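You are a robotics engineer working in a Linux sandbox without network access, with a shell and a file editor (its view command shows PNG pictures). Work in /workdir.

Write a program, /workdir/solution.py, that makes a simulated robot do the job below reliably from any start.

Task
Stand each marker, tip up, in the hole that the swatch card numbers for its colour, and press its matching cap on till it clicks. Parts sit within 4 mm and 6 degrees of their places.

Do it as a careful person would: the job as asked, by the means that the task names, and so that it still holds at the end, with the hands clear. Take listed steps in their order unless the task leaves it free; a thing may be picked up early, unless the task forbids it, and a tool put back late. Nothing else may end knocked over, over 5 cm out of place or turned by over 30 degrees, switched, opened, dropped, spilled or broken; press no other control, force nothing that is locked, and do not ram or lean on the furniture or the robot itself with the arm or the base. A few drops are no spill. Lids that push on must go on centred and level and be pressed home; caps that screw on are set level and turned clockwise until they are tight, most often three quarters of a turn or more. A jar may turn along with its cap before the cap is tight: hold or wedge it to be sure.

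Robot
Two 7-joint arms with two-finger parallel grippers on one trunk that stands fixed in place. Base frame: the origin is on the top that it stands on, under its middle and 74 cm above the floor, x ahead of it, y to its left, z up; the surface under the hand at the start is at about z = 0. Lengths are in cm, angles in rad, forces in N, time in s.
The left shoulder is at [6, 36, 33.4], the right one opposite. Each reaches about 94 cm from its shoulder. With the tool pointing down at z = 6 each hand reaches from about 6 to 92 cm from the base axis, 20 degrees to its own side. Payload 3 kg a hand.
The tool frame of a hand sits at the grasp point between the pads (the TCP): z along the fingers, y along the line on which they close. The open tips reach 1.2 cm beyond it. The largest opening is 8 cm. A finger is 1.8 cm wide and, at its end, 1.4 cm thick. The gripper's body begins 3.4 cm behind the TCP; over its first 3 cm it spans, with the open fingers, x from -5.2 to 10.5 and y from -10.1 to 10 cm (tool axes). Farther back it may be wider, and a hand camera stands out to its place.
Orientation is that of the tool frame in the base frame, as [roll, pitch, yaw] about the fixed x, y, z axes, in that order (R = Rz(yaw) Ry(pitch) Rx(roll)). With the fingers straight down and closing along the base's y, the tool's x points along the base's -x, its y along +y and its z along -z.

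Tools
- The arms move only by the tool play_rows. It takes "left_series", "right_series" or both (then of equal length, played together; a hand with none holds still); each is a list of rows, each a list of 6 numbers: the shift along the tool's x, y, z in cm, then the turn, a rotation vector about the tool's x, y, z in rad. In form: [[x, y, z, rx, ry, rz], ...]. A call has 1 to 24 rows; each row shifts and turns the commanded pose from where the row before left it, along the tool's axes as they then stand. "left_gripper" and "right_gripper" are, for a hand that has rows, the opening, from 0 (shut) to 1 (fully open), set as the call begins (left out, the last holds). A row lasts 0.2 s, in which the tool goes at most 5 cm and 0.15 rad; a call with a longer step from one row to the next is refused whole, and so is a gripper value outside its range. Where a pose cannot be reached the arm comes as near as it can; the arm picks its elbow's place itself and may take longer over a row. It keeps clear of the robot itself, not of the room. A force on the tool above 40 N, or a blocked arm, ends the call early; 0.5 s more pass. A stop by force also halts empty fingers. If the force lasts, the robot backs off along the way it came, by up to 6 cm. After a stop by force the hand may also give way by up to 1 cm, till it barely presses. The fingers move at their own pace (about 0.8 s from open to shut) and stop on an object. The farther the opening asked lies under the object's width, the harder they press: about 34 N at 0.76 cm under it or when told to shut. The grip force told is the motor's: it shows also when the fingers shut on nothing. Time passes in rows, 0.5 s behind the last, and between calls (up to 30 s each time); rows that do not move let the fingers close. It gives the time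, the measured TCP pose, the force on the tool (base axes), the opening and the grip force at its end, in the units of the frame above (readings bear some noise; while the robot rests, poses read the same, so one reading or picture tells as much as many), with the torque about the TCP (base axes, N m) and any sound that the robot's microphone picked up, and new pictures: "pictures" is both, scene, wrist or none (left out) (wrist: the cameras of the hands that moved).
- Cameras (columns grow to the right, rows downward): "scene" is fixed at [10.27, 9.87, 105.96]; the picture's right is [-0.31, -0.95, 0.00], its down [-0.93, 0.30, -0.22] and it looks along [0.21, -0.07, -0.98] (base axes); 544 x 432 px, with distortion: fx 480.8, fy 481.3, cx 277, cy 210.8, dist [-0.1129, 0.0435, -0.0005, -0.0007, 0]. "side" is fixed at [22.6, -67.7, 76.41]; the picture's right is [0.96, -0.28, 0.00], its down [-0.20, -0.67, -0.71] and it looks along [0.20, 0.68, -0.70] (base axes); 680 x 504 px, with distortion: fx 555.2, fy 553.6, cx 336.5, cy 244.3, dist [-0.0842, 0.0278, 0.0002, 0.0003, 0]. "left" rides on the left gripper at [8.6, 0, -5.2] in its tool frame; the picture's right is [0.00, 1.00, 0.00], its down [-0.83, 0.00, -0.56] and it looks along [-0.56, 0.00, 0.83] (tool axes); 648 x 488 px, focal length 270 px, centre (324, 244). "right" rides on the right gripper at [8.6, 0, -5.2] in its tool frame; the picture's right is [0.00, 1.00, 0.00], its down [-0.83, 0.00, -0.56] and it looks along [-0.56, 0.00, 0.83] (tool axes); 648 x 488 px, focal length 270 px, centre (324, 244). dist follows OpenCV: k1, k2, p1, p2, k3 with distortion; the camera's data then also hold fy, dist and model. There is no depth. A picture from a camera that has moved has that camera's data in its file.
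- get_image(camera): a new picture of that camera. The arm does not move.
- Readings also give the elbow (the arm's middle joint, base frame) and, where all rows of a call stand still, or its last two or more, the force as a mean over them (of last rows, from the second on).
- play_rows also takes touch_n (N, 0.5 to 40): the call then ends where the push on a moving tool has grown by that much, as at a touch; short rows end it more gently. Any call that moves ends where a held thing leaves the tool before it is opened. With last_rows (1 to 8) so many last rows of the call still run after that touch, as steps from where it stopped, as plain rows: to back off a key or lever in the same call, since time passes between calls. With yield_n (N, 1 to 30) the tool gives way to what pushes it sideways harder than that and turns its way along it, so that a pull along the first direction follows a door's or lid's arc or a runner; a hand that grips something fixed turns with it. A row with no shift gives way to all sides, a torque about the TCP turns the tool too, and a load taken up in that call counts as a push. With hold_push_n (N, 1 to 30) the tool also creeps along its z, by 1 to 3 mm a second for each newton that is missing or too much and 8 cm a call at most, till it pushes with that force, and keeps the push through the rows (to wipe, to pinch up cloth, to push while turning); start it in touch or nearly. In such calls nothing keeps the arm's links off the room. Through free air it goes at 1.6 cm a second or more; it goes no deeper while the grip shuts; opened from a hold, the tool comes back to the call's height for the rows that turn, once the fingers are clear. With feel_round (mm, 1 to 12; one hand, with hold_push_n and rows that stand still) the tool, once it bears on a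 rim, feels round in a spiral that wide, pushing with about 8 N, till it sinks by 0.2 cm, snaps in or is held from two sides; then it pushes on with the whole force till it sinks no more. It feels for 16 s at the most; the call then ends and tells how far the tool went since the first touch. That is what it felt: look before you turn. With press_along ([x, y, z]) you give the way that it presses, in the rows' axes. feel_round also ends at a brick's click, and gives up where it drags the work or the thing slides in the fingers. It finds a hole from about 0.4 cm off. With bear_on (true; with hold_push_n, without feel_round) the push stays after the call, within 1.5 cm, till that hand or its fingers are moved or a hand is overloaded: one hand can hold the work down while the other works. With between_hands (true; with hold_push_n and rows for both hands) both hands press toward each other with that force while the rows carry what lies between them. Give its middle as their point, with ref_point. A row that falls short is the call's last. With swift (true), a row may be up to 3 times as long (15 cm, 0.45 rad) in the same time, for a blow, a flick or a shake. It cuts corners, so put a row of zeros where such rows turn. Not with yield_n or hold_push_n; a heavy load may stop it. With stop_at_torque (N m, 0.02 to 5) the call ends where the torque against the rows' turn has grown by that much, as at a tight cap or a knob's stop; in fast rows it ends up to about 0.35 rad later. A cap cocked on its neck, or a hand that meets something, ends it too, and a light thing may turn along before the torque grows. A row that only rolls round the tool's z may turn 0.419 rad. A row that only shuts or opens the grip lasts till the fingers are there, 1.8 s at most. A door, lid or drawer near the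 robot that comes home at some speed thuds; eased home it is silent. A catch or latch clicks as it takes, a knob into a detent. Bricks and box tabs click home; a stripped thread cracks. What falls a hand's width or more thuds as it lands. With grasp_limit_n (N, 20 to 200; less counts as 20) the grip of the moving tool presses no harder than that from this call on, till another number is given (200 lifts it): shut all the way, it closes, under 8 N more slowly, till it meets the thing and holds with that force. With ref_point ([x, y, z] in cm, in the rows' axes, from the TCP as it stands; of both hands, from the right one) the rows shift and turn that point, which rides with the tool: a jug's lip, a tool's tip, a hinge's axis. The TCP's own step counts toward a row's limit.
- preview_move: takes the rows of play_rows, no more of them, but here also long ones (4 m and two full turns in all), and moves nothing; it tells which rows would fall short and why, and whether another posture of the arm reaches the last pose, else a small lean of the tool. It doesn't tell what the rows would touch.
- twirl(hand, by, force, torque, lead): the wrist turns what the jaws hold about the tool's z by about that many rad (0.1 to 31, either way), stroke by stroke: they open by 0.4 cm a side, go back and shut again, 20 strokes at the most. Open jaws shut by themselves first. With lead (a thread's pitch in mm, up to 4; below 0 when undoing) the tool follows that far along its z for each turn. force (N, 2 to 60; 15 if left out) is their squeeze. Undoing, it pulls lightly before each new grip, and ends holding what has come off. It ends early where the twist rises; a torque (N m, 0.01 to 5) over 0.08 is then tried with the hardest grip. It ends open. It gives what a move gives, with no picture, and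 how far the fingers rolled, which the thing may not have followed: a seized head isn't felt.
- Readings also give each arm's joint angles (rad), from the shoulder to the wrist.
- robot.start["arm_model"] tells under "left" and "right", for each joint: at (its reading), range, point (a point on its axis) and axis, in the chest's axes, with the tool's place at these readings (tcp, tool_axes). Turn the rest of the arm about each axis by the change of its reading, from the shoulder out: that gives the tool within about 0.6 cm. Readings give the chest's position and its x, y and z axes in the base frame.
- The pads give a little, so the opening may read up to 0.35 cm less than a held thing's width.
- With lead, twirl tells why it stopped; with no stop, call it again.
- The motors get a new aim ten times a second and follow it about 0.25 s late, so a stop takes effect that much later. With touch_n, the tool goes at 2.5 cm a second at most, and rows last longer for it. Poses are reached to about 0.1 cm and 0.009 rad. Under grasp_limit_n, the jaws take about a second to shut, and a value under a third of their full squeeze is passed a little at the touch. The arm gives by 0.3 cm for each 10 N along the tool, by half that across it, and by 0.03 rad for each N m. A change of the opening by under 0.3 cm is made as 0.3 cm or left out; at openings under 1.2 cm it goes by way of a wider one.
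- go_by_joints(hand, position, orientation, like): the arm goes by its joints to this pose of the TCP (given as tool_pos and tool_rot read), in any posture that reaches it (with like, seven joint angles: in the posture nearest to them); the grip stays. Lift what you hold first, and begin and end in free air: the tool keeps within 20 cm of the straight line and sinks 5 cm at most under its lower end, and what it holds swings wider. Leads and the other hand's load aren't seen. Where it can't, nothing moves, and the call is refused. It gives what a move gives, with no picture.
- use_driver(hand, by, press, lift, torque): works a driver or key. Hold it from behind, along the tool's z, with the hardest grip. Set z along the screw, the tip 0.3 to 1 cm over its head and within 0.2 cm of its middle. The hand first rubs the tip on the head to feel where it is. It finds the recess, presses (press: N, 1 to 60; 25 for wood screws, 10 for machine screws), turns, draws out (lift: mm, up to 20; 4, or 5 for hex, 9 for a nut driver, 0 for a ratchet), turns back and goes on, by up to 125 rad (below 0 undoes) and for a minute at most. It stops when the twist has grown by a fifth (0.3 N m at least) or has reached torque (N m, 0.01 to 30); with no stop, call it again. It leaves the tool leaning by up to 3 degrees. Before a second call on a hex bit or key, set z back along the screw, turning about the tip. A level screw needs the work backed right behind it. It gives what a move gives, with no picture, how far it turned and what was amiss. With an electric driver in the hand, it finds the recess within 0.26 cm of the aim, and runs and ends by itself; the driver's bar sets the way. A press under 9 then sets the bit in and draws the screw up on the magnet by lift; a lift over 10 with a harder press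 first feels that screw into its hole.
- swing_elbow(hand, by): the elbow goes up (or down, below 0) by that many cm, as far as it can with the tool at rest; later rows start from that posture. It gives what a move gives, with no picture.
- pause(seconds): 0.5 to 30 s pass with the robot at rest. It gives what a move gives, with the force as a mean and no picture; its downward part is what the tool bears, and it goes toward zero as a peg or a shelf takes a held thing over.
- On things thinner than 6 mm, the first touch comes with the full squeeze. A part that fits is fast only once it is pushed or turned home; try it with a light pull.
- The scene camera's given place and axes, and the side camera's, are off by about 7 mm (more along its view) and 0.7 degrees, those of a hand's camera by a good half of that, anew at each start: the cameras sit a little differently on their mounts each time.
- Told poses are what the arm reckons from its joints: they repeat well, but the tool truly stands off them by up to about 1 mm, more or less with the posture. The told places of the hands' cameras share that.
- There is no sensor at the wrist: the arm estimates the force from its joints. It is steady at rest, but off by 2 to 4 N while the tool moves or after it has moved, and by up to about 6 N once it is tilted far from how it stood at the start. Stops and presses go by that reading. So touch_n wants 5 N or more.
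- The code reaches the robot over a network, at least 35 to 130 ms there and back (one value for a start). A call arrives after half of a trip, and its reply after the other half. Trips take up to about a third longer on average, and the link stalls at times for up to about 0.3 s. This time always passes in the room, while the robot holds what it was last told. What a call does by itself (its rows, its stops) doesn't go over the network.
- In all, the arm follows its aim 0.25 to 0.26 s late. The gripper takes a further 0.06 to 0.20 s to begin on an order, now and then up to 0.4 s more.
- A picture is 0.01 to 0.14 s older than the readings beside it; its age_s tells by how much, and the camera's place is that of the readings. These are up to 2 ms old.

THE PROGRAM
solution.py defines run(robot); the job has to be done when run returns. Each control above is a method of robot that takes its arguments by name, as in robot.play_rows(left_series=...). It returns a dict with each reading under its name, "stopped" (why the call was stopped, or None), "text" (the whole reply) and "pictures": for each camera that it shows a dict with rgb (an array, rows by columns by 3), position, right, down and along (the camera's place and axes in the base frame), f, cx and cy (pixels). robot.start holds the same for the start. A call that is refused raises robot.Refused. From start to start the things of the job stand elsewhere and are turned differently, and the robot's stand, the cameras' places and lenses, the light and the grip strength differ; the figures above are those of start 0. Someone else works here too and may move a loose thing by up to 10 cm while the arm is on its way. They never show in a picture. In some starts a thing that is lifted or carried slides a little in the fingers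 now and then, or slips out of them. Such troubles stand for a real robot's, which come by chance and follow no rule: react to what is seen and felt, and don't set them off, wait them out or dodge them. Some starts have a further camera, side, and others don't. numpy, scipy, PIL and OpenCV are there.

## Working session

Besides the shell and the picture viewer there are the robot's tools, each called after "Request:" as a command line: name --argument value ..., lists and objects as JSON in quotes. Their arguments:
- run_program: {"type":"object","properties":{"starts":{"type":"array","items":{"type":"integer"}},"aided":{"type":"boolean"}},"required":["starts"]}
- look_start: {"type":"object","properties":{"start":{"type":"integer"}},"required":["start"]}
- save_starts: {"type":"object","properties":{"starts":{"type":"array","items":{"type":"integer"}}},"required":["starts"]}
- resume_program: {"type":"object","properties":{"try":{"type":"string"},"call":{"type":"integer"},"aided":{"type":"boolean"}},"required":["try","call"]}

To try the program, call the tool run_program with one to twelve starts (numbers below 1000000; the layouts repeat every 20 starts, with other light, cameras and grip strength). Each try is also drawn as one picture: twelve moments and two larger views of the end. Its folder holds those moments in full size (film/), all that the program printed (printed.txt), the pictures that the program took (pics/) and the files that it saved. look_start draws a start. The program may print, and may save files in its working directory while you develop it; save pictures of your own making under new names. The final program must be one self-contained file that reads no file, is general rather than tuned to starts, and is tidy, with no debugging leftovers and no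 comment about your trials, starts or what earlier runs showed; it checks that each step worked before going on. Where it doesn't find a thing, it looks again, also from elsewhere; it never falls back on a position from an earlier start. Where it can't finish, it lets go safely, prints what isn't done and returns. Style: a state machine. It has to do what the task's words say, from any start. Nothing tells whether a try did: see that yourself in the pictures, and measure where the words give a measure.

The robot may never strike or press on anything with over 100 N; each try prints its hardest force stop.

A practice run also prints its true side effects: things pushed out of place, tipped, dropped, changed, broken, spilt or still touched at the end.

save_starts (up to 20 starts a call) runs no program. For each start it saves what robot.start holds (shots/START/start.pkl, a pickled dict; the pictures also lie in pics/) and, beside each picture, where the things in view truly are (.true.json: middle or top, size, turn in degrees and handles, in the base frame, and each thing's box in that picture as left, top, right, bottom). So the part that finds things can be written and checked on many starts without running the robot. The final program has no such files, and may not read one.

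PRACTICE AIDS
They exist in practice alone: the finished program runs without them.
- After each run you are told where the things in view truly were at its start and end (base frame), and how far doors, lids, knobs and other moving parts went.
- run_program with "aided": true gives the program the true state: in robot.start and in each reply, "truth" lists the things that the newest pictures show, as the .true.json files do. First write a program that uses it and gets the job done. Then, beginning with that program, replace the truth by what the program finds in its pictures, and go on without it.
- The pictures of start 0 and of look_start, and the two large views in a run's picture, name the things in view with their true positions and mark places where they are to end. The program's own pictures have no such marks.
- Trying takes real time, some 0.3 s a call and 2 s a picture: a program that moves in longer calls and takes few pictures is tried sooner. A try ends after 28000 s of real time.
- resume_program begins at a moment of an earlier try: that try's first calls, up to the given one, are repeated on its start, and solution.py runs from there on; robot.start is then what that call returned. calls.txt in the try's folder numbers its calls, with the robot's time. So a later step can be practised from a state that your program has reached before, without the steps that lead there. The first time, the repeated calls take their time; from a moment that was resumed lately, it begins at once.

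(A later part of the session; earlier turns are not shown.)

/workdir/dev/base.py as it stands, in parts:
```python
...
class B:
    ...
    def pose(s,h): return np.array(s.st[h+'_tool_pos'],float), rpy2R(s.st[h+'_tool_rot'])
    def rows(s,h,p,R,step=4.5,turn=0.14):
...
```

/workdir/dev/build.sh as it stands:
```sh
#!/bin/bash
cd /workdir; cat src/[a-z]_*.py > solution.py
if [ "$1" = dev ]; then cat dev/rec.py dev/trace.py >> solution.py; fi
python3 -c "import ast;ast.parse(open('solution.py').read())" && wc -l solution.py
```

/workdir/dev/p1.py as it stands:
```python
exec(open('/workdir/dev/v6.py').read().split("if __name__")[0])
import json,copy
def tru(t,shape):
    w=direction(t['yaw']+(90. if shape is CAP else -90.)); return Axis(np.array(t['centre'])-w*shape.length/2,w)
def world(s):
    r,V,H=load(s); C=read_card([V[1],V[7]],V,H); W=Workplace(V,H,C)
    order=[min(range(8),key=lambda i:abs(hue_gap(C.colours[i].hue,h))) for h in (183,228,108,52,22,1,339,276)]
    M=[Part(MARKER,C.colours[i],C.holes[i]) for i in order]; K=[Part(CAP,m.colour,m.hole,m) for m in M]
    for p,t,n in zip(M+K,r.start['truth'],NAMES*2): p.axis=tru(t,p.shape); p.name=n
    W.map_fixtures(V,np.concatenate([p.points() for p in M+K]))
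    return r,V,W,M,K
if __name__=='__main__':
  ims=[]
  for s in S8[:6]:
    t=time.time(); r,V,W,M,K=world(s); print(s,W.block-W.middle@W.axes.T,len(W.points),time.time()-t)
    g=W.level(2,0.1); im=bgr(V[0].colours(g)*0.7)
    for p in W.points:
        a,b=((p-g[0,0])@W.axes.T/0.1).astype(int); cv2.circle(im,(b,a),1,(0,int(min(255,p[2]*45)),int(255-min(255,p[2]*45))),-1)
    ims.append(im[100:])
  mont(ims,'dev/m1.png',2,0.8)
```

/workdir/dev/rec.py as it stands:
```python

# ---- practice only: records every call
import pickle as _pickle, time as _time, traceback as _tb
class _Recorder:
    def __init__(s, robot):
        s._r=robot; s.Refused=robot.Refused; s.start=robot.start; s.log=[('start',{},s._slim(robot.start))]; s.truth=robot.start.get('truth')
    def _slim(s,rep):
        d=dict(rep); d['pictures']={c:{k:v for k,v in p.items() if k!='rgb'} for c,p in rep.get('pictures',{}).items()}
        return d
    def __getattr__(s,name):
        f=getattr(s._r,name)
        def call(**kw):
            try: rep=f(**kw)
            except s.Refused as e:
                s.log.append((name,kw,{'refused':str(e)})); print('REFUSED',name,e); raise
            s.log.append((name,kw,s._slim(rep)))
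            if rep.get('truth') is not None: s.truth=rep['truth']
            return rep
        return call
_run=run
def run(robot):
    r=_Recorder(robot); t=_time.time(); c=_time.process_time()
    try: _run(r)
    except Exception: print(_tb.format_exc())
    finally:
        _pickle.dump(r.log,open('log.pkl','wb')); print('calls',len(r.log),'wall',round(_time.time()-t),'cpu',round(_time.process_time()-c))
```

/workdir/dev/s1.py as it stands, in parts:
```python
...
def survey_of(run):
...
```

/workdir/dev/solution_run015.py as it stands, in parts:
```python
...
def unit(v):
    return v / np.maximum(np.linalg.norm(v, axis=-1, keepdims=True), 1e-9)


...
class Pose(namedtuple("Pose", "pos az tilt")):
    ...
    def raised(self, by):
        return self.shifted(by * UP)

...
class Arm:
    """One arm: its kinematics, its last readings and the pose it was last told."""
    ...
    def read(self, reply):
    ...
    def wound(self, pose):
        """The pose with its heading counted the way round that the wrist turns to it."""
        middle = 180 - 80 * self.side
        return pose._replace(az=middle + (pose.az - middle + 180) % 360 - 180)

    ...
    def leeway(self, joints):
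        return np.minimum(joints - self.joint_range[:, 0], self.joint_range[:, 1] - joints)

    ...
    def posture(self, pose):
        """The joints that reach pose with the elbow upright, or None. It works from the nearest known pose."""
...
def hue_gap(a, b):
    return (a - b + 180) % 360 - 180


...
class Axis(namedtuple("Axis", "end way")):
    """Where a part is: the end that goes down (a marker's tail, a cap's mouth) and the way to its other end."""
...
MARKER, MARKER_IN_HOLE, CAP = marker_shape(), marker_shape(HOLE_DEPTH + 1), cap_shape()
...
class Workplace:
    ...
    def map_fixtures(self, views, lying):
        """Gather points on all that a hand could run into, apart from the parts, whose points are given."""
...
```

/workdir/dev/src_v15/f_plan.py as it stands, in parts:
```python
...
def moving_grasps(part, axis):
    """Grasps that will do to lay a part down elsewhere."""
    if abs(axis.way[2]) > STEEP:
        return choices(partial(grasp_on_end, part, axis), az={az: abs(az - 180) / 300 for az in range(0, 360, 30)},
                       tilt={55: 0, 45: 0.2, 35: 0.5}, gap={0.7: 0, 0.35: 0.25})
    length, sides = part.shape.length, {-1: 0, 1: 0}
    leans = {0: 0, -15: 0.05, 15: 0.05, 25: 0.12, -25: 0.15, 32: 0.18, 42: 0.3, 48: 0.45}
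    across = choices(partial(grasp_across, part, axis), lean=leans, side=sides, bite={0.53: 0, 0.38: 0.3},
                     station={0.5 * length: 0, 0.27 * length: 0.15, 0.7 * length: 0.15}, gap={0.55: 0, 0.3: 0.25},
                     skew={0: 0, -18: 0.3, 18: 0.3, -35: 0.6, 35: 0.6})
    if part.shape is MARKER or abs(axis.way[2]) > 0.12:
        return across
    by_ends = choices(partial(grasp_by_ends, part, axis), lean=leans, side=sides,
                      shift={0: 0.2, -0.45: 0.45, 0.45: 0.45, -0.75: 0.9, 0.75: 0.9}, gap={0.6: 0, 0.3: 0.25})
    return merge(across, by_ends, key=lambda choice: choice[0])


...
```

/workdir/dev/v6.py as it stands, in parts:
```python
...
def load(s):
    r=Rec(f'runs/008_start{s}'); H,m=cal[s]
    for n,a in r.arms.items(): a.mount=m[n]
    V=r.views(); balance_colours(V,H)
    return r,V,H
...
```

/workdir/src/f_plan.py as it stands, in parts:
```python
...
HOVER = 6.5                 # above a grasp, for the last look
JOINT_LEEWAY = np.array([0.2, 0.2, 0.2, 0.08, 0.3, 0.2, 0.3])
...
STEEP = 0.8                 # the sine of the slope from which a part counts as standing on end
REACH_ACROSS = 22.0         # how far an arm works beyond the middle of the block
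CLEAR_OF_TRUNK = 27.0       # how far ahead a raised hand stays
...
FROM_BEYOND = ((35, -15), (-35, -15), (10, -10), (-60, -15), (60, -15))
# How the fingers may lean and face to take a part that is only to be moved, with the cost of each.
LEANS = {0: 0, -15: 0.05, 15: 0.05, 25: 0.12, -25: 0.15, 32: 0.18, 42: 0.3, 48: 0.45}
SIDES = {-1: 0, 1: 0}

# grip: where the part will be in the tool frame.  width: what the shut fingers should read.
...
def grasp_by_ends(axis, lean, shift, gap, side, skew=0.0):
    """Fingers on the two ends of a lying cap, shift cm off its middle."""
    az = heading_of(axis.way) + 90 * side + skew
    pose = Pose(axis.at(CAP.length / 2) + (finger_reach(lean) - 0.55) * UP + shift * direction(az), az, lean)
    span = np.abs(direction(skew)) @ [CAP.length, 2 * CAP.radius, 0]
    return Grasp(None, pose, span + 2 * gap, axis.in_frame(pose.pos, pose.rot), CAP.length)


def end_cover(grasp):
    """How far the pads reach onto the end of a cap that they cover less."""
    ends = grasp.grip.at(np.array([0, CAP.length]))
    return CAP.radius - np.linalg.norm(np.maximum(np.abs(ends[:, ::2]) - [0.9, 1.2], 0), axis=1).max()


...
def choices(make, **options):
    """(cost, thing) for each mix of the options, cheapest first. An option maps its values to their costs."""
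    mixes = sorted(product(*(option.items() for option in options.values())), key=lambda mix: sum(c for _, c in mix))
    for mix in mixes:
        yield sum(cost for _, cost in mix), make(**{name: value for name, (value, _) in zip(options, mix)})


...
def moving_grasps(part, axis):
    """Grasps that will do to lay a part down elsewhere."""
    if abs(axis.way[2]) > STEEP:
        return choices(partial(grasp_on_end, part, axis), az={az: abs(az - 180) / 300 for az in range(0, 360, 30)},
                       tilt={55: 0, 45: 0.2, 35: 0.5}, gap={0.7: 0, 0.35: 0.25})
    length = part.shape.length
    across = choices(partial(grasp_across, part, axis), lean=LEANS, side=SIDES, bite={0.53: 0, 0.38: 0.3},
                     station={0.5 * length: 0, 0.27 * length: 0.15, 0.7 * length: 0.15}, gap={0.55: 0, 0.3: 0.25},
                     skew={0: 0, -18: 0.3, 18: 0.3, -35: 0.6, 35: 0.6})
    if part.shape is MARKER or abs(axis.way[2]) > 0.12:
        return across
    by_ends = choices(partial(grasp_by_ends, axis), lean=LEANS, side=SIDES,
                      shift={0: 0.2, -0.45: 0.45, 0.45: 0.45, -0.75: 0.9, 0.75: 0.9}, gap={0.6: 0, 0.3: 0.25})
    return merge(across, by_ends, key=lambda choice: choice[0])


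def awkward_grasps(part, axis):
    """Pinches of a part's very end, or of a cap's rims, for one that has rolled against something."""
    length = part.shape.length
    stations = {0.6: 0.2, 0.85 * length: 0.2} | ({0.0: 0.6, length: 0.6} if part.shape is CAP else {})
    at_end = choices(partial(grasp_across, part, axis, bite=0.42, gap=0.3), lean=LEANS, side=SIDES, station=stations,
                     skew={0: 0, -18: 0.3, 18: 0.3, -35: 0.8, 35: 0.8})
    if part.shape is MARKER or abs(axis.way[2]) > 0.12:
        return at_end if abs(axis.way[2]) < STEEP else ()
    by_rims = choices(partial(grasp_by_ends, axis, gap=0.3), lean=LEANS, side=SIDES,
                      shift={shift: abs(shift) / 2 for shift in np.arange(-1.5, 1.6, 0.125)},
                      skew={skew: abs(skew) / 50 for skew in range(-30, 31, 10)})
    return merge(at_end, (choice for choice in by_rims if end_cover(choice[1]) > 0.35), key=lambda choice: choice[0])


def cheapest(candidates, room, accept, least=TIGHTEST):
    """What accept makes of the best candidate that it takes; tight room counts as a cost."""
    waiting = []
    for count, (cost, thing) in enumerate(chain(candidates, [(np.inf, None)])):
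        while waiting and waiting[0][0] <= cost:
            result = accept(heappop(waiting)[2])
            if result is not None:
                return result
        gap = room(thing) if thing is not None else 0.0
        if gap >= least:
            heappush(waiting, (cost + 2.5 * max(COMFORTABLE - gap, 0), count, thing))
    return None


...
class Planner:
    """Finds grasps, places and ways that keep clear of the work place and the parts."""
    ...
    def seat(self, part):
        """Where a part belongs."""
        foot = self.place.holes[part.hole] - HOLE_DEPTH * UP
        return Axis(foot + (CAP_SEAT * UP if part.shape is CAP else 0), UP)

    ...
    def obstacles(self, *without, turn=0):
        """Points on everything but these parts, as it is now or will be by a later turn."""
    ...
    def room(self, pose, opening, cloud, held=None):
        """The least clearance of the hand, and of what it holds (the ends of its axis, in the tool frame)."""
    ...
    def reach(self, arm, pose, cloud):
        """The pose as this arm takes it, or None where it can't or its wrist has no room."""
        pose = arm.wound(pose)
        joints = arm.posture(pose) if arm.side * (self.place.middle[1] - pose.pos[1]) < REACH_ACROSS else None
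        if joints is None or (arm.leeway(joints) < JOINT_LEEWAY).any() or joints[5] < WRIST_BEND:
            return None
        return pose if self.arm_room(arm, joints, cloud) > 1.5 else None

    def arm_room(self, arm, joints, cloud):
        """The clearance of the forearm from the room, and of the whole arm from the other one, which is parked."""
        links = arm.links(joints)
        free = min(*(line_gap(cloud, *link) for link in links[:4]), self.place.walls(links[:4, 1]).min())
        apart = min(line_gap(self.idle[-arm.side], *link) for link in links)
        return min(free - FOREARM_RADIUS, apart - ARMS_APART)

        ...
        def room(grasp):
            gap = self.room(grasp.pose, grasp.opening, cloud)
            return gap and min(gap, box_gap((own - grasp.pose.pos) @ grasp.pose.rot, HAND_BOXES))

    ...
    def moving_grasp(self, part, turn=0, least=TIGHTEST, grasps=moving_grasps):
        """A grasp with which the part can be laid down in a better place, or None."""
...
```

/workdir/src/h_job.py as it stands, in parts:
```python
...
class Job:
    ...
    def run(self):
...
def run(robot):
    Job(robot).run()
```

```bash
cd /workdir; ls runs | tail -8; ls runs | grep -c ^016; for s in 83 86 97; do echo "== $s"; grep -n "SETUP\|WEDGE\|PINCH\|INTERRUPTED\|PLAY FAILED\|SEARCH \|PICK.*SEARCH\|TAMP\|REVIEW" runs/017_start$s/trace.txt | cut -c1-210; done
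```

```text
015_start96
015_start97
015_start98
015_start99
017_start83
017_start86
017_start90
017_start97
0
== 83
2:  65    90     SETUP ['cgreen', 'cred'] ['cpink', 'cyellow', 'cteal', 'corange', 'cblue'] cviolet
3:  65    90 CHOOSE mred -> SEARCH  cpu 0
4:  73   135 SEARCH mred -> CHOOSE sure True flat True at [31.65 20.    2.57] err [ 0.05 -0.    0.07] tilt 90/90 cpu 5
5:  73   135 CHOOSE mblue -> SEARCH  cpu 0
6:  86   161 SEARCH mblue -> CHOOSE sure True flat True at [ 31.57 -11.05   2.57] err [-0.03 -0.05  0.07] tilt 90/90 cpu 3
7:  86   161 CHOOSE cpink -> SEARCH  cpu 0
8:  99   184 SEARCH cpink -> CHOOSE sure True flat True at [46.9   5.13  1.85] err [-0.   -0.07  0.05] tilt 90/90 cpu 1
65: 216   408     PINCH corange (43.2,14.6,2.7 az260 t15) way 80 st 2.2 cover 0.39
67: 224   426 APPROACH corange -> SEARCH  cpu 0
68: 229   435 SEARCH corange -> CHOOSE sure True flat True at [43.32 13.89  1.85] err [-0.08 -0.01  0.05] tilt 90/90 cpu 1
85: 251   471     PINCH cpink (49.2,5.2,2.8 az343 t15) way 0 st 4.6 cover -3.09
108: 292   545     WEDGE cred (35.7,43.0,1.6 az77 t-15)
115: 311   580     WEDGED cred [ 5.36  4.08 -3.5 ]
116: 317   591 SEARCH cred -> CHOOSE sure True flat True at [38.02  8.46  1.85] err [ 0.12 -0.04  0.05] tilt 90/90 cpu 1
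126: 336   634 APPROACH cred -> SEARCH  cpu 0
127: 341   641 SEARCH cred -> CHOOSE sure True flat True at [43.34 16.84  1.85] err [-0.06 -0.06  0.05] tilt 90/90 cpu 1
192: 461   854     PINCH cblue (41.2,33.4,2.9 az136 t25) way 0 st 4.6 cover -3.01
196: 471   873 PICK cblue -> SEARCH w 3.70  cpu 0
197: 476   879 SEARCH cblue -> CHOOSE sure True flat True at [41.85 30.45  1.85] err [-0.05 -0.05  0.05] tilt 90/90 cpu 0
243: 551  1002     PINCH cteal (45.1,4.1,2.9 az138 t32) way 0 st 4.6 cover -2.89
247: 564  1029 PICK cteal -> SEARCH w 2.69  cpu 0
248: 571  1037 SEARCH cteal -> CHOOSE sure True flat True at [48.38 -0.58  1.85] err [-0.12 -0.08  0.05] tilt 90/90 cpu 1
294: 645  1158     PINCH cyellow (50.5,-22.3,2.9 az105 t32) way 0 st 4.6 cover -2.55
298: 655  1180 PICK cyellow -> SEARCH w 3.70  cpu 0
299: 662  1189 SEARCH cyellow -> CHOOSE sure True flat True at [ 50.52 -19.7    1.85] err [-0.08 -0.    0.05] tilt 90/90 cpu 0
315: 685  1231 CHOOSE cyellow -> REVIEW  cpu 0
324: 691  1243 REVIEW cyellow -> DONE  cpu 0
== 86
2:  67    86     SETUP ['corange', 'cblue'] ['cpink', 'cgreen', 'cteal', 'cviolet', 'cyellow'] cred
3:  67    86 CHOOSE mred -> SEARCH  cpu 0
4:  78   133 SEARCH mred -> CHOOSE sure True flat True at [26.69 14.96  2.51] err [ 0.09 -0.04  0.01] tilt 90/90 cpu 5
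61: 190   340     PINCH cpink (42.1,1.7,2.7 az172 t25) way 60 st 2.1 cover 0.41
87: 244   434     PINCH cviolet (44.2,-7.8,2.9 az318 t32) way 0 st 0.0 cover -2.55
117: 301   539     WEDGE corange (37.2,16.3,2.6 az0 t-15)
124: 319   565     WEDGED corange [ 5.22  3.07 -3.5 ]
125: 342   598 SEARCH corange -> CHOOSE sure True flat True at [32.38  2.52  1.79] err [ 0.08 -0.08 -0.01] tilt 90/90 cpu 5
135: 369   657 APPROACH corange -> SEARCH  cpu 0
136: 376   666 SEARCH corange -> CHOOSE sure True flat True at [37.53 -9.76  1.79] err [-0.07  0.04 -0.01] tilt 90/90 cpu 1
201: 494   870     WEDGE cblue (39.3,10.0,2.7 az45 t-25)
208: 510   894     WEDGED cblue [ 5.16  1.8  -3.5 ]
209: 530   924 SEARCH cblue -> CHOOSE sure True flat True at [32.44  1.21  1.79] err [ 0.04 -0.09 -0.01] tilt 90/90 cpu 5
226: 555   965     PINCH cteal (43.4,-29.4,2.8 az111 t25) way 0 st 4.6 cover -3.01
274: 639  1121     PINCH cyellow (41.7,-24.9,2.8 az336 t-25) way 0 st 4.6 cover -2.59
318: 724  1268 CHOOSE cblue -> REVIEW  cpu 0
327: 730  1280 REVIEW cblue -> DONE  cpu 0
== 97
2:  64    85     SETUP ['cred', 'cgreen'] ['corange', 'cblue', 'cteal', 'cviolet', 'cyellow'] cpink
3:  64    85 CHOOSE mred -> SEARCH  cpu 0
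4:  76   133 SEARCH mred -> CHOOSE sure True flat True at [31.6  10.09  2.51] err [-0.    0.09  0.01] tilt 90/90 cpu 7
5:  76   133 CHOOSE mblue -> SEARCH  cpu 0
6:  92   164 SEARCH mblue -> CHOOSE sure True flat True at [ 31.71 -20.95   2.51] err [0.01 0.05 0.01] tilt 90/90 cpu 5
63: 207   375     WEDGE cred (52.2,26.8,2.6 az67 t-15)
70: 225   408     WEDGED cred [ 5.24  2.12 -3.5 ]
71: 243   436 SEARCH cred -> CHOOSE sure True flat True at [37.33 -3.31  1.79] err [-0.07  0.09 -0.01] tilt 90/90 cpu 6
73: 243   436     PINCH cviolet (46.8,1.4,2.6 az212 t15) way 80 st 2.4 cover 0.39
103: 303   543     PINCH corange (41.1,1.8,2.9 az180 t32) way 0 st 0.0 cover -2.89
134: 361   637 APPROACH cred -> SEARCH  cpu 0
135: 368   646 SEARCH cred -> CHOOSE sure True flat True at [ 43.53 -15.39   1.79] err [ 0.03  0.01 -0.01] tilt 90/90 cpu 1
215: 512   898     WEDGE cgreen (48.2,21.9,2.7 az108 t-25)
222: 531   932     WEDGED cgreen [ 5.18  2.67 -3.5 ]
223: 553   966 SEARCH cgreen -> CHOOSE sure True flat True at [37.31 -2.68  1.79] err [-0.09  0.02 -0.01] tilt 90/90 cpu 5
225: 553   966     PINCH cblue (46.2,14.9,2.6 az155 t-15) way 80 st 2.2 cover 0.39
248: 605  1065     PINCH cteal (49.6,-23.2,2.8 az325 t25) way 0 st 4.6 cover -2.59
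252: 614  1086     PLAY FAILED right stopped in row 3 (right hand): the force on the tool passed its limit at 40 N (the readings are from after the stop); the commanded pose is now the measured one (49.6,-23.2,
253: 616  1088 PICK cteal -> SEARCH w 3.71  cpu 0
254: 622  1099 SEARCH cteal -> CHOOSE sure True flat True at [ 51.52 -25.61   1.79] err [ 0.02 -0.01 -0.01] tilt 90/90 cpu 0
278: 658  1163     PINCH cyellow (48.7,-30.1,2.7 az328 t25) way 70 st 2.0 cover 0.40
300: 699  1231 CHOOSE cgreen -> SEARCH  cpu 3
301: 724  1272 SEARCH cgreen -> CHOOSE sure True flat True at [37.31 -2.72  1.79] err [-0.09 -0.02 -0.01] tilt 90/90 cpu 4
302: 724  1272 CHOOSE cgreen -> REVIEW  cpu 3
311: 728  1284 REVIEW cgreen -> CHOOSE  cpu 0
312: 728  1284 CHOOSE cgreen -> SEARCH  cpu 0
313: 751  1316 SEARCH cgreen -> CHOOSE sure True flat True at [37.31 -2.71  1.79] err [-0.09 -0.01 -0.01] tilt 90/90 cpu 4
314: 751  1316 CHOOSE cgreen -> SEARCH  cpu 3
315: 771  1347 SEARCH cgreen -> CHOOSE sure True flat True at [37.32 -2.7   1.79] err [-0.08  0.   -0.01] tilt 90/90 cpu 4
316: 771  1347 CHOOSE cgreen -> REVIEW  cpu 3
325: 775  1358 REVIEW cgreen -> CHOOSE  cpu 0
326: 775  1358 CHOOSE cgreen -> SEARCH  cpu 0
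327: 800  1392 SEARCH cgreen -> CHOOSE sure True flat True at [37.33 -2.72  1.79] err [-0.07 -0.02 -0.01] tilt 90/90 cpu 4
328: 800  1392 CHOOSE cgreen -> SEARCH  cpu 3
329: 820  1422 SEARCH cgreen -> CHOOSE sure True flat True at [37.32 -2.7   1.79] err [-0.08 -0.   -0.01] tilt 90/90 cpu 4
330: 820  1422 CHOOSE cgreen -> REVIEW  cpu 3
339: 824  1433 REVIEW cgreen -> DONE  cpu 0
```

```bash
cd /workdir && cat dev/odd.py; python3 dev/odd.py runs/017_start90 | cut -c1-200 | head -40
```

```text
# prints the irregular lines of traces
import sys,re,pickle,collections
for d in sys.argv[1:]:
    L=open(d+'/trace.txt').read().split('\n'); print('==',d,collections.Counter(l.split()[2] for l in L if len(l.split())>2 and l.split()[2].isupper()))
    prev=''
    for i,l in enumerate(L):
        w=l.split()
        if len(w)<3: continue
        odd=any(k in l for k in('FAULT','INTERRUPTED','FAILED','SEARCH','TAMP','RECOVER','stopped','unsure','REVIEW')) or re.search(r'(STAND|PRESS|CARRY) \w+ -> LAY|APPROACH \w+ -> CHOOSE',l)
        m=re.search(r'sup ([\d.]+)',l)
        if m and float(m[1])<0.55: odd=True
        m=re.search(r'dend \[(.*?)\] dang ([\d.]+)',l)
        if m and (float(m[2])>3.5 or max(abs(float(x)) for x in m[1].split())>0.35): odd=True
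        m=re.search(r'tilt (\d+)/(\d+)',l)
        if m and abs(int(m[1])-min(int(m[2]),180-int(m[2])))>3: odd=True
        if 'feel 6.0 touch' in l and 'feel 6' in L[i+1] : odd=True
        if 'feel 33' in l: odd=True
        if odd: print(l[:200])
== runs/017_start90 Counter({'CHOOSE': 24, 'APPROACH': 20, 'PICK': 20, 'CARRY': 16, 'CONFIRM': 16, 'STAND': 8, 'PRESS': 8, 'SEARCH': 3, 'LAY_DOWN': 3, 'SURVEY': 1, 'SETUP': 1, 'PLAY': 1, 'RECOVER': 1,
  66    82 SURVEY - -> CHOOSE unsure ['mred', 'mblue', 'cviolet'] worst [ 27.16 -10.48   5.31] cpu 42
  66    82 CHOOSE mred -> SEARCH  cpu 0
  77   129 SEARCH mred -> CHOOSE sure True flat True at [26.66  5.02  2.53] err [0.06 0.02 0.03] tilt 90/90 cpu 4
  77   129 CHOOSE mblue -> SEARCH  cpu 0
  83   141 SEARCH mblue -> CHOOSE sure True flat True at [ 26.63 -26.01   2.53] err [ 0.03 -0.01  0.03] tilt 90/90 cpu 3
 201   350     feel 6.0 touch left [-0.01 -0.08  0.78] F [1.9 2.8 0.9]  
 285   490     feel 6.0 touch left [-0.03 -0.01  0.83] F [ 2.8  0.4 -0.2]  
 437   744     fit_held cgreen sup 0.52 dend [-0.02 -0.01  0.  ] dang 0.1 err [ 0.   -0.   -0.13] tilt 0/1
 521   879     PLAY FAILED right stopped in row 4 (right hand): the held thing left the tool; the commanded pose is now the measured one (43.2,-37.9,5.8 az90 t38) at (43.2,-37.9,5.8 az90 t38) F [-2.9 
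 521   879 PICK cyellow INTERRUPTED [(None, '(40.0,36.5,36.0 az110 t0)', 2.4), ('stopped in row 4 (right hand): the held thing left the tool; the commanded pose is now the measured one', '(43.2,-37.9,
 523   882 RECOVER cyellow -> CHOOSE  cpu 0
 523   882 CHOOSE cyellow -> SEARCH  cpu 0
 528   888 SEARCH cyellow -> CHOOSE sure True flat True at [ 43.14 -36.73   1.81] err [-0.06  0.07  0.01] tilt 90/90 cpu 0
 552   929 CHOOSE cyellow -> REVIEW  cpu 0
 559   942 REVIEW cyellow -> DONE  cpu 1
```

```bash
cd /workdir && export OMP_NUM_THREADS=1 && for s in 83 86 97; do grep -A7 "PINCH" runs/017_start$s/trace.txt | grep "PINCH\|CHOOSE.*RELAY\| PICK " | cut -c1-130; done; sed -n 248,254p runs/017_start97/trace.txt | cut -c1-330; sed -n 116,135p runs/017_start83/trace.txt | cut -c1-170
```

```text
 216   408     PINCH corange (43.2,14.6,2.7 az260 t15) way 80 st 2.2 cover 0.39
 232   439 APPROACH corange -> PICK  cpu 0
 251   471     PINCH cpink (49.2,5.2,2.8 az343 t15) way 0 st 4.6 cover -3.09
 257   486 APPROACH cpink -> PICK  cpu 0
 261   493 PICK cpink -> LAY_DOWN w 1.23  cpu 0
 461   854     PINCH cblue (41.2,33.4,2.9 az136 t25) way 0 st 4.6 cover -3.01
 466   864 APPROACH cblue -> PICK  cpu 0
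 471   873 PICK cblue -> SEARCH w 3.70  cpu 0
 551  1002     PINCH cteal (45.1,4.1,2.9 az138 t32) way 0 st 4.6 cover -2.89
 559  1020 APPROACH cteal -> PICK  cpu 0
 564  1029 PICK cteal -> SEARCH w 2.69  cpu 0
 571  1037 CHOOSE cteal -> APPROACH right (48.4,-0.6,2.7 az201 t15) open 4.2 st 2.3 RELAY cpu 1
 645  1158     PINCH cyellow (50.5,-22.3,2.9 az105 t32) way 0 st 4.6 cover -2.55
 650  1170 APPROACH cyellow -> PICK  cpu 0
 655  1180 PICK cyellow -> SEARCH w 3.70  cpu 0
 190   340     PINCH cpink (42.1,1.7,2.7 az172 t25) way 60 st 2.1 cover 0.41
 199   357 APPROACH cpink -> PICK  cpu 0
 203   364 PICK cpink -> LAY_DOWN w 4.44  cpu 0
 244   434     PINCH cviolet (44.2,-7.8,2.9 az318 t32) way 0 st 0.0 cover -2.55
 248   441 APPROACH cviolet -> PICK  cpu 0
 252   448 PICK cviolet -> LAY_DOWN w 1.25  cpu 0
 555   965     PINCH cteal (43.4,-29.4,2.8 az111 t25) way 0 st 4.6 cover -3.01
 562   981 APPROACH cteal -> PICK  cpu 0
 566   988 PICK cteal -> LAY_DOWN w 1.28  cpu 0
 639  1121     PINCH cyellow (41.7,-24.9,2.8 az336 t-25) way 0 st 4.6 cover -2.59
 643  1128 APPROACH cyellow -> PICK  cpu 0
 647  1134 PICK cyellow -> LAY_DOWN w 1.22  cpu 0
 243   436     PINCH cviolet (46.8,1.4,2.6 az212 t15) way 80 st 2.4 cover 0.39
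 247   443 APPROACH cviolet -> PICK  cpu 0
 251   450 PICK cviolet -> LAY_DOWN w 4.62  cpu 0
 303   543     PINCH corange (41.1,1.8,2.9 az180 t32) way 0 st 0.0 cover -2.89
 306   546 APPROACH corange -> PICK  cpu 0
 310   552 PICK corange -> LAY_DOWN w 1.28  cpu 0
 553   966     PINCH cblue (46.2,14.9,2.6 az155 t-15) way 80 st 2.2 cover 0.39
 565   990 APPROACH cblue -> PICK  cpu 0
 569   998 PICK cblue -> LAY_DOWN w 4.61  cpu 0
 605  1065     PINCH cteal (49.6,-23.2,2.8 az325 t25) way 0 st 4.6 cover -2.59
 611  1080 APPROACH cteal -> PICK  cpu 0
 616  1088 PICK cteal -> SEARCH w 3.71  cpu 0
 622  1099 CHOOSE cteal -> APPROACH right (51.0,-24.8,2.9 az336 t42) open 3.7 st 3.2 RELAY cpu 2
 658  1163     PINCH cyellow (48.7,-30.1,2.7 az328 t25) way 70 st 2.0 cover 0.40
 662  1171 APPROACH cyellow -> PICK  cpu 0
 666  1178 PICK cyellow -> LAY_DOWN w 4.61  cpu 0
 605  1065     PINCH cteal (49.6,-23.2,2.8 az325 t25) way 0 st 4.6 cover -2.59
 611  1080     fit_resting cteal sup 1.00 moved [-0.03 -0.03  0.  ] like 1.00 err [-0.04  0.03 -0.01] tilt 90/90
 611  1080 APPROACH cteal -> PICK  cpu 0
 613  1084     feel 6.0 free left [-0.06 -0.01  0.13] F [ 2.7  0.1 -0.4]  
 614  1086     PLAY FAILED right stopped in row 3 (right hand): the force on the tool passed its limit at 40 N (the readings are from after the stop); the commanded pose is now the measured one (49.6,-23.2,2.8 az325 t25) at (49.5,-23.2,3.3 az325 t25) F [0.4 1.4 3.5] w 0.0
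 616  1088 PICK cteal -> SEARCH w 3.71  cpu 0
 622  1099 SEARCH cteal -> CHOOSE sure True flat True at [ 51.52 -25.61   1.79] err [ 0.02 -0.01 -0.01] tilt 90/90 cpu 0
 317   591 SEARCH cred -> CHOOSE sure True flat True at [38.02  8.46  1.85] err [ 0.12 -0.04  0.05] tilt 90/90 cpu 1
 317   591 CHOOSE cred -> APPROACH left (38.5,8.5,2.7 az-1 t-15) open 5.8 st 2.3 RELAY cpu 0
 322   603     fit_resting cred sup 0.98 moved [-0.19  0.08  0.  ] like 1.00 err [-0.05  0.05  0.05] tilt 90/90
 322   603 APPROACH cred -> PICK  cpu 0
 324   607     feel 6.0 free left [0.14 0.   0.03] F [-0.7  1.5  1.1]  
 326   610 PICK cred -> LAY_DOWN w 4.54  cpu 0
 331   626     feel 6.0 free left [0.01 0.04 0.04] F [-0.8  0.7  0.8]  
 333   629 LAY_DOWN cred -> CHOOSE w 5.63  cpu 1
 333   629 CHOOSE cred -> APPROACH left (44.4,15.3,2.8 az180 t38) open 2.5 st 3.3  cpu 0
 336   634     fit_resting cred sup 0.15 moved [-0.13  0.14 -0.  ] like 0.00 err [-0.16 -1.47  0.05] tilt 90/90
 336   634 APPROACH cred -> SEARCH  cpu 0
 341   641 SEARCH cred -> CHOOSE sure True flat True at [43.34 16.84  1.85] err [-0.06 -0.06  0.05] tilt 90/90 cpu 1
 341   641 CHOOSE cred -> APPROACH left (44.3,16.8,2.8 az180 t38) open 2.0 st 3.3  cpu 0
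 344   646     fit_resting cred sup 0.96 moved [0.03 0.03 0.  ] like 1.00 err [-0.03 -0.03  0.05] tilt 90/90
 344   646 APPROACH cred -> PICK  cpu 0
 346   650     feel 6.0 free left [ 0.07 -0.   -0.02] F [ 0.6  0.9 -1.5]  
 348   653 PICK cred -> CARRY w 1.29  cpu 0
 353   664 CARRY cred -> PRESS w 1.29  cpu 0
 355   666     fit_held cred sup 0.89 dend [ 0.05  0.19 -0.01] dang 0.9 err [ 0.03 -0.1   0.05] tilt 1/0
 357   667     fit_held cred sup 0.88 dend [0.04 0.04 0.01] dang 0.4 err [ 0.02  0.03 -0.01] tilt 0/1
```

```bash
cd /workdir && export OMP_NUM_THREADS=1 && cat > dev/t2.py <<'EOF'
import sys; sys.argv=sys.argv[:1]
exec(open('/workdir/dev/s1.py').read().split("if __name__")[0])
def scene(run,hue,c0,way):
    W,views,cards,M,K,lying,arms,fs=survey_of(run); W.map_fixtures(views,lying)
    class R: pass
    r=R(); r.start=pickle.load(open(f'/workdir/shots/{int(run.split("start")[1])%20}/start.pkl','rb'))
    A=[Arm(r,'left'),Arm(r,'right')]; P=Planner(W,A,M+K)
    for p in M+K: p.axis=P.seat(p); p.home=True
    c=min(K,key=lambda p:abs(hue_gap(p.colour.hue,hue))); c.home=False; w=unit(np.array(way,float)); c.axis=Axis(np.array(c0)-2.3*w,w); c.flat=c.sure=True
    return W,P,A,c
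def show(g): return g and '%s %s az%.0f t%.0f open %.1f cover %.2f room %.2f'%(g.arm.name,g.pose.pos,g.pose.az,g.pose.tilt,g.opening,end_cover(g),P.room(g.pose,g.opening,P.obstacles(c)))
W,P,A,c=scene('015_start90',227,[25.32,8.51,1.8],[-0.16,-0.99,0]); print('90:',show(P.moving_grasp(c,grasps=awkward_grasps)))
W,P,A,c=scene('017_start97',108,[37.31,-2.71,1.79],[0,1,0]); print(W.middle,W.block,W.axes,(np.array([37.31,-2.71,0])@W.axes.T))
print('97:',show(P.moving_grasp(c,grasps=awkward_grasps)))
cloud=P.obstacles(c); rows=[]
for lean in (-32,-28,-25,-20,-15,42,48,55):
  for side in (1,-1):
    for shift in np.arange(-1.5,1.6,.125):
        g=grasp_by_ends(c.axis,lean,shift,0.3,side)
        if 0.15<end_cover(g)<0.56:
            low=P.room(g.pose,g.opening,cloud[cloud[:,2]<5.5]); high=P.room(g.pose,g.opening,cloud[cloud[:,2]>=5.5])
            if max(low,high)>0 and min(low,high)>0: print(lean,round(g.pose.az),shift,'cover %.2f low %.2f high %.2f'%(end_cover(g),low,high),[[bool(P.reach(a,g.pose.raised(z),cloud)) for z in (0,HOVER)] for a in A])
EOF
python3 dev/t2.py; ls runs/017_start97/pics | grep png | tail -22 | tr '\n' ' '
```

```text
90: None
[32.17 -5.47  5.29] [[ 26.2  -15.54]
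 [ 36.7    4.56]] [[ 1.  0. -0.]
 [-0.  1. -0.]] [37.3  -2.85]
97: None
-28 0 1.125 cover 0.55 low 0.46 high 0.33 [[True, True], [False, True]]
-28 0 1.25 cover 0.49 low 0.56 high 0.45 [[True, True], [False, True]]
-28 0 1.375 cover 0.43 low 0.60 high 0.58 [[True, True], [True, True]]
-28 0 1.5 cover 0.37 low 0.60 high 0.60 [[True, True], [True, True]]
-25 0 1.25 cover 0.54 low 0.55 high 0.22 [[False, True], [False, True]]
-25 0 1.375 cover 0.49 low 0.60 high 0.31 [[False, True], [False, True]]
-25 0 1.5 cover 0.42 low 0.60 high 0.41 [[False, True], [False, True]]
807_left.png 809_left.png 812_left.png 814_left.png 817_left.png 822_left.png 825_left.png 829_left.png 834_left.png 839_left.png 843_left.png 847_left.png 852_left.png 855_left.png 859_left.png 862_left.png 864_left.png 867_left.png 872_left.png 877_left.png 879_left.png 884_left.png 
```

```bash
cd /workdir && export OMP_NUM_THREADS=1 && cat > dev/t3.py <<'EOF'
exec(open('/workdir/dev/t2.py').read().split("W,P,A,c=scene")[0])
W,P,A,c=scene('015_start90',227,[25.32,8.51,1.8],[-0.16,-0.99,0]); cloud=P.obstacles(c); rows=[]
for lean in (-32,-28,-25,-20,-15,-8,0,8,15,20,25,32,37,42,48):
  for side in (1,-1):
   for skew in range(-30,31,10):
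    for shift in np.arange(-1.5,1.6,.125):
        g=grasp_by_ends(c.axis,lean,shift,0.3,side,skew)
        if end_cover(g)>0.3:
            low=P.room(g.pose,g.opening,cloud[cloud[:,2]<2.3]); high=P.room(g.pose,g.opening,cloud[cloud[:,2]>=2.3])
            if low>0.1: rows.append((min(low,high),lean,round(g.pose.az),shift,end_cover(g),low,high,g))
rows.sort(key=lambda r:-r[0]); seen=set()
for m,lean,az,shift,cov,low,high,g in rows:
    if (lean,az) in seen: continue
    seen.add((lean,az))
    why=[]
    for a in A:
        j=a.posture(a.wound(g.pose)); why.append('none' if j is None else 'lee%.2f b%.2f room%.1f'%((a.leeway(j)-JOINT_LEEWAY).min(),j[5],P.arm_room(a,j,cloud)))
    print(lean,az,shift,'cover %.2f low %.2f high %.2f'%(cov,low,high),[[bool(P.reach(a,g.pose.raised(z),cloud)) for z in (0,HOVER)] for a in A],why)
    if len(seen)>24: break
EOF
python3 dev/t3.py
```

```text
0 1 0.875 cover 0.33 low 0.48 high 0.40 [[False, True], [False, True]] ['lee0.11 b0.01 room5.2', 'lee0.56 b0.28 room0.8']
0 -179 -0.875 cover 0.33 low 0.48 high 0.40 [[False, True], [False, True]] ['lee0.11 b0.01 room5.2', 'lee0.56 b0.28 room0.8']
0 -189 -1.25 cover 0.35 low 0.33 high 0.40 [[False, True], [False, True]] ['lee0.12 b0.02 room5.2', 'lee0.48 b0.27 room0.5']
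0 -9 1.25 cover 0.35 low 0.33 high 0.40 [[False, True], [False, True]] ['lee0.12 b0.02 room5.2', 'lee0.56 b0.28 room0.5']
8 -179 -0.875 cover 0.44 low 0.38 high 0.23 [[True, True], [True, True]] ['lee0.18 b0.21 room5.1', 'lee0.61 b0.40 room1.9']
-8 1 0.875 cover 0.44 low 0.38 high 0.23 [[True, True], [True, True]] ['lee0.18 b0.21 room5.1', 'lee0.61 b0.40 room1.9']
8 1 0.625 cover 0.48 low 0.31 high 0.23 [[False, True], [False, True]] ['lee0.24 b0.10 room5.1', 'lee0.55 b0.24 room0.2']
-8 -179 -0.625 cover 0.48 low 0.31 high 0.23 [[False, True], [False, True]] ['none', 'lee0.15 b0.24 room0.2']
-8 -9 1.375 cover 0.34 low 0.35 high 0.22 [[True, True], [False, True]] ['lee0.19 b0.22 room5.1', 'lee0.60 b0.37 room1.5']
8 -189 -1.375 cover 0.34 low 0.35 high 0.22 [[True, True], [False, True]] ['lee0.19 b0.22 room5.1', 'lee0.60 b0.37 room1.5']
-8 -189 -1.125 cover 0.38 low 0.30 high 0.20 [[False, False], [False, True]] ['none', 'lee0.01 b0.27 room0.4']
8 -9 1.125 cover 0.38 low 0.30 high 0.20 [[False, False], [False, True]] ['lee0.26 b0.08 room5.1', 'lee0.56 b0.27 room0.4']
15 -9 0.875 cover 0.54 low 0.16 high 0.02 [[True, True], [False, True]] ['lee0.29 b0.16 room4.9', 'lee0.59 b0.34 room1.3']
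-15 -189 -0.875 cover 0.54 low 0.16 high 0.02 [[False, False], [False, False]] ['none', 'none']
15 -179 -1.125 cover 0.35 low 0.48 high 0.02 [[True, True], [True, True]] ['lee0.24 b0.37 room4.9', 'lee0.67 b0.53 room2.9']
-15 1 1.125 cover 0.35 low 0.48 high 0.02 [[True, True], [True, True]] ['lee0.24 b0.37 room4.9', 'lee0.67 b0.53 room2.9']
-32 -189 -0.875 cover 0.36 low 0.29 high 0.00 [[False, False], [False, False]] ['none', 'none']
-32 -179 -0.5 cover 0.34 low 0.40 high 0.00 [[False, False], [False, False]] ['none', 'none']
-28 -9 1.25 cover 0.49 low 0.14 high 0.00 [[True, True], [True, True]] ['lee0.37 b0.68 room4.3', 'lee0.73 b0.72 room2.3']
-28 1 0.75 cover 0.54 low 0.13 high 0.00 [[True, True], [True, True]] ['lee0.34 b0.64 room4.2', 'lee0.72 b0.78 room3.3']
-28 -189 -0.875 cover 0.39 low 0.26 high 0.00 [[False, False], [False, False]] ['none', 'none']
-28 -179 -0.5 cover 0.37 low 0.38 high 0.00 [[False, False], [False, False]] ['none', 'none']
-25 -9 1.375 cover 0.49 low 0.14 high 0.00 [[True, True], [True, True]] ['lee0.35 b0.61 room4.5', 'lee0.71 b0.67 room2.3']
-25 1 0.875 cover 0.53 low 0.13 high 0.00 [[True, True], [True, True]] ['lee0.31 b0.58 room4.4', 'lee0.74 b0.72 room3.3']
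-25 -189 -1.0 cover 0.31 low 0.34 high 0.00 [[False, False], [False, False]] ['none', 'none']
```

```bash
cd /workdir && export OMP_NUM_THREADS=1 && python3 - <<'EOF'
s=open('src/f_plan.py').read()
a=s.index('def awkward_grasps'); b=s.index('def cheapest')
s=s[:a]+'''def awkward_grasps(part, axis):
    """Pinches of a part's very end, or of a cap's rims, for one that has rolled against something."""
    if abs(axis.way[2]) > STEEP:
        return ()
    length, leans = part.shape.length, {lean: abs(lean) / 150 for lean in range(-32, 49, 4)}
    stations = {0.6: 0.3, 0.85 * length: 0.3} | ({0.15: 0.8, length - 0.15: 0.8} if part.shape is CAP else {})
    at_end = choices(partial(grasp_across, part, axis, bite=0.42, gap=0.3), lean=leans, side=SIDES, station=stations,
                     skew={0: 0, -10: 0.3, 10: 0.3})
    if part.shape is MARKER or abs(axis.way[2]) > LEVEL:
        return at_end
    by_rims = choices(partial(grasp_by_ends, axis, gap=0.3), lean=leans, side=SIDES,
                      shift={shift: abs(shift) / 2 for shift in np.arange(-1.5, 1.6, 0.125)},
                      skew={skew: abs(skew) / 50 for skew in range(-30, 31, 10)})
    return merge(at_end, (choice for choice in by_rims if end_cover(choice[1]) > 0.35), key=lambda choice: choice[0])


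'''+s[b:]
def sub(a,b):
    global s
    assert s.count(a)==1,(a,s.count(a)); s=s.replace(a,b)
sub('''# How the fingers may lean and face to take a part that is only to be moved, with the cost of each.
LEANS = {0: 0, -15: 0.05, 15: 0.05, 25: 0.12, -25: 0.15, 32: 0.18, 42: 0.3, 48: 0.45}
SIDES = {-1: 0, 1: 0}
''','''SIDES = {-1: 0, 1: 0}       # which way the camera faces costs nothing when a part is only to be moved
''')
sub('''    length = part.shape.length
    across = choices(partial(grasp_across, part, axis), lean=LEANS,''','''    length, leans = part.shape.length, {0: 0, -15: 0.05, 15: 0.05, 25: 0.12, -25: 0.15, 32: 0.18, 42: 0.3, 48: 0.45}
    across = choices(partial(grasp_across, part, axis), lean=leans,''')
sub('lean=LEANS','lean=leans')
sub('abs(axis.way[2]) > 0.12','abs(axis.way[2]) > LEVEL')
sub('''REACH_ACROSS = 22.0''','''LEVEL = 0.12                # and up to which a cap can be taken by its ends
REACH_ACROSS = 22.0''')
open('src/f_plan.py','w').write(s)
EOF
dev/build.sh; python3 dev/t2.py | grep "^9"; (timeout 480 python3 dev/p7.py $(grep NOGRASP dev/p7a.txt | cut -d' ' -f1) > dev/p8a.txt 2>&1 & timeout 480 python3 dev/p7.py $(grep NOGRASP dev/p7b.txt | cut -d' ' -f1) > dev/p8b.txt 2>&1; wait); cat dev/p8a.txt dev/p8b.txt | grep "NO\|noroute\|^0\." | cut -c1-170; cat dev/p8a.txt dev/p8b.txt | grep -c "way0"; cat dev/p8a.txt dev/p8b.txt | awk '{print $NF}' | sort -n | tail -3
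```

```text
2040 solution.py
90: left [26.07  8.52  2.56] az181 t8 open 5.4 cover 0.57 room 0.22
97: left [38.69 -2.71  2.72] az0 t-28 open 5.2 cover 0.43 room 0.58
2 L 16 green turn 3 J [27. -1.] off [ 3.3 14.3] head 68 ['NOGRASP'] 9s
5 L 13 pink turn 1 J [27. -6.] off [ 3.2 15.7] head 85 ['NOGRASP'] 8s
23 L 0 red turn 1 J [32. -1.] off [-1.2 11. ] head 172 ['NOGRASP'] 9s
25 L 10 blue turn 3 J [ 27. -11.] off [ -6.7 -10.9] head -3 ['awk(l az7 t36 way0 st0.6 cov-1.94 room0.57)', 'noroute', 'relay', 'ok'] 14s
39 L 19 orange turn 1 J [32. -6.] off [ 5.  17.8] head 44 ['NOGRASP'] 8s
42 L 1 pink turn 1 J [27. -1.] off [-4.2 24.7] head -91 ['NOGRASP'] 5s
59 L 15 orange turn 1 J [27.  4.] off [ 4.9 18.2] head 34 ['NOGRASP'] 10s
97 L 2 red turn 1 J [27. -1.] off [-2.2 13.1] head 12 ['NOGRASP'] 9s
0.68 25
107 L 2 red turn 1 J [27. -1.] off [  5.6 -23.2] head 150 ['NOGRASP'] 8s
115 L 12 red turn 1 J [32.  4.] off [ -5.3 -21.4] head -119 ['NOGRASP'] 8s
120 L 6 pink turn 1 J [27. -1.] off [ 9.6 -0.3] head -164 ['NOGRASP'] 10s
122 L 17 pink turn 1 J [32. -6.] off [-4.8 15.8] head -73 ['NOGRASP'] 9s
127 L 10 teal turn 3 J [ 27. -11.] off [ 3.  15.4] head 89 ['NOGRASP'] 9s
128 L 14 red turn 1 J [27. -1.] off [ 3.6 24.3] head 103 ['NOGRASP'] 8s
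186 L 0 orange turn 1 J [32. -1.] off [ 3.1 23.4] head 93 ['NOGRASP'] 9s
192 L 16 red turn 1 J [27. -1.] off [  3.  -20.7] head 89 ['NOGRASP'] 9s
194 L 18 pink turn 1 J [27. -1.] off [ 3.9 23.1] head 111 ['NOGRASP'] 9s
199 L 8 red turn 1 J [27. -1.] off [ 4.8 25.8] head 89 ['NOGRASP'] 8s
0.5454545454545454 22
4
14s
22
25
```

```bash
cd /workdir && export OMP_NUM_THREADS=1 && (timeout 560 python3 dev/p2.py 0 1 2 3 4 5 6 7 8 9 > dev/o6a.txt 2>&1 & timeout 560 python3 dev/p2.py 10 11 12 13 14 15 16 17 18 19 > dev/o6b.txt 2>&1; wait); cat dev/o6a.txt dev/o6b.txt | wc -l; grep -c "LEFT\|NR(\|NP(" dev/o6a.txt dev/o6b.txt; diff <(cat dev/o5a.txt dev/o5b.txt | cut -d' ' -f1,3-) <(cat dev/o6a.txt dev/o6b.txt | cut -d' ' -f1,3-) && echo "plans unchanged"; rm -rf dev/src_v18; cp -r src dev/src_v18; dev/build.sh dev; (echo; echo "_SKIP_=[0,0,0]"; cat dev/wedge.py) >> solution.py; python3 -c "import ast;ast.parse(open('/workdir/solution.py').read())"
```

```text
20
dev/o6a.txt:0
dev/o6b.txt:0
plans unchanged
2117 solution.py
```

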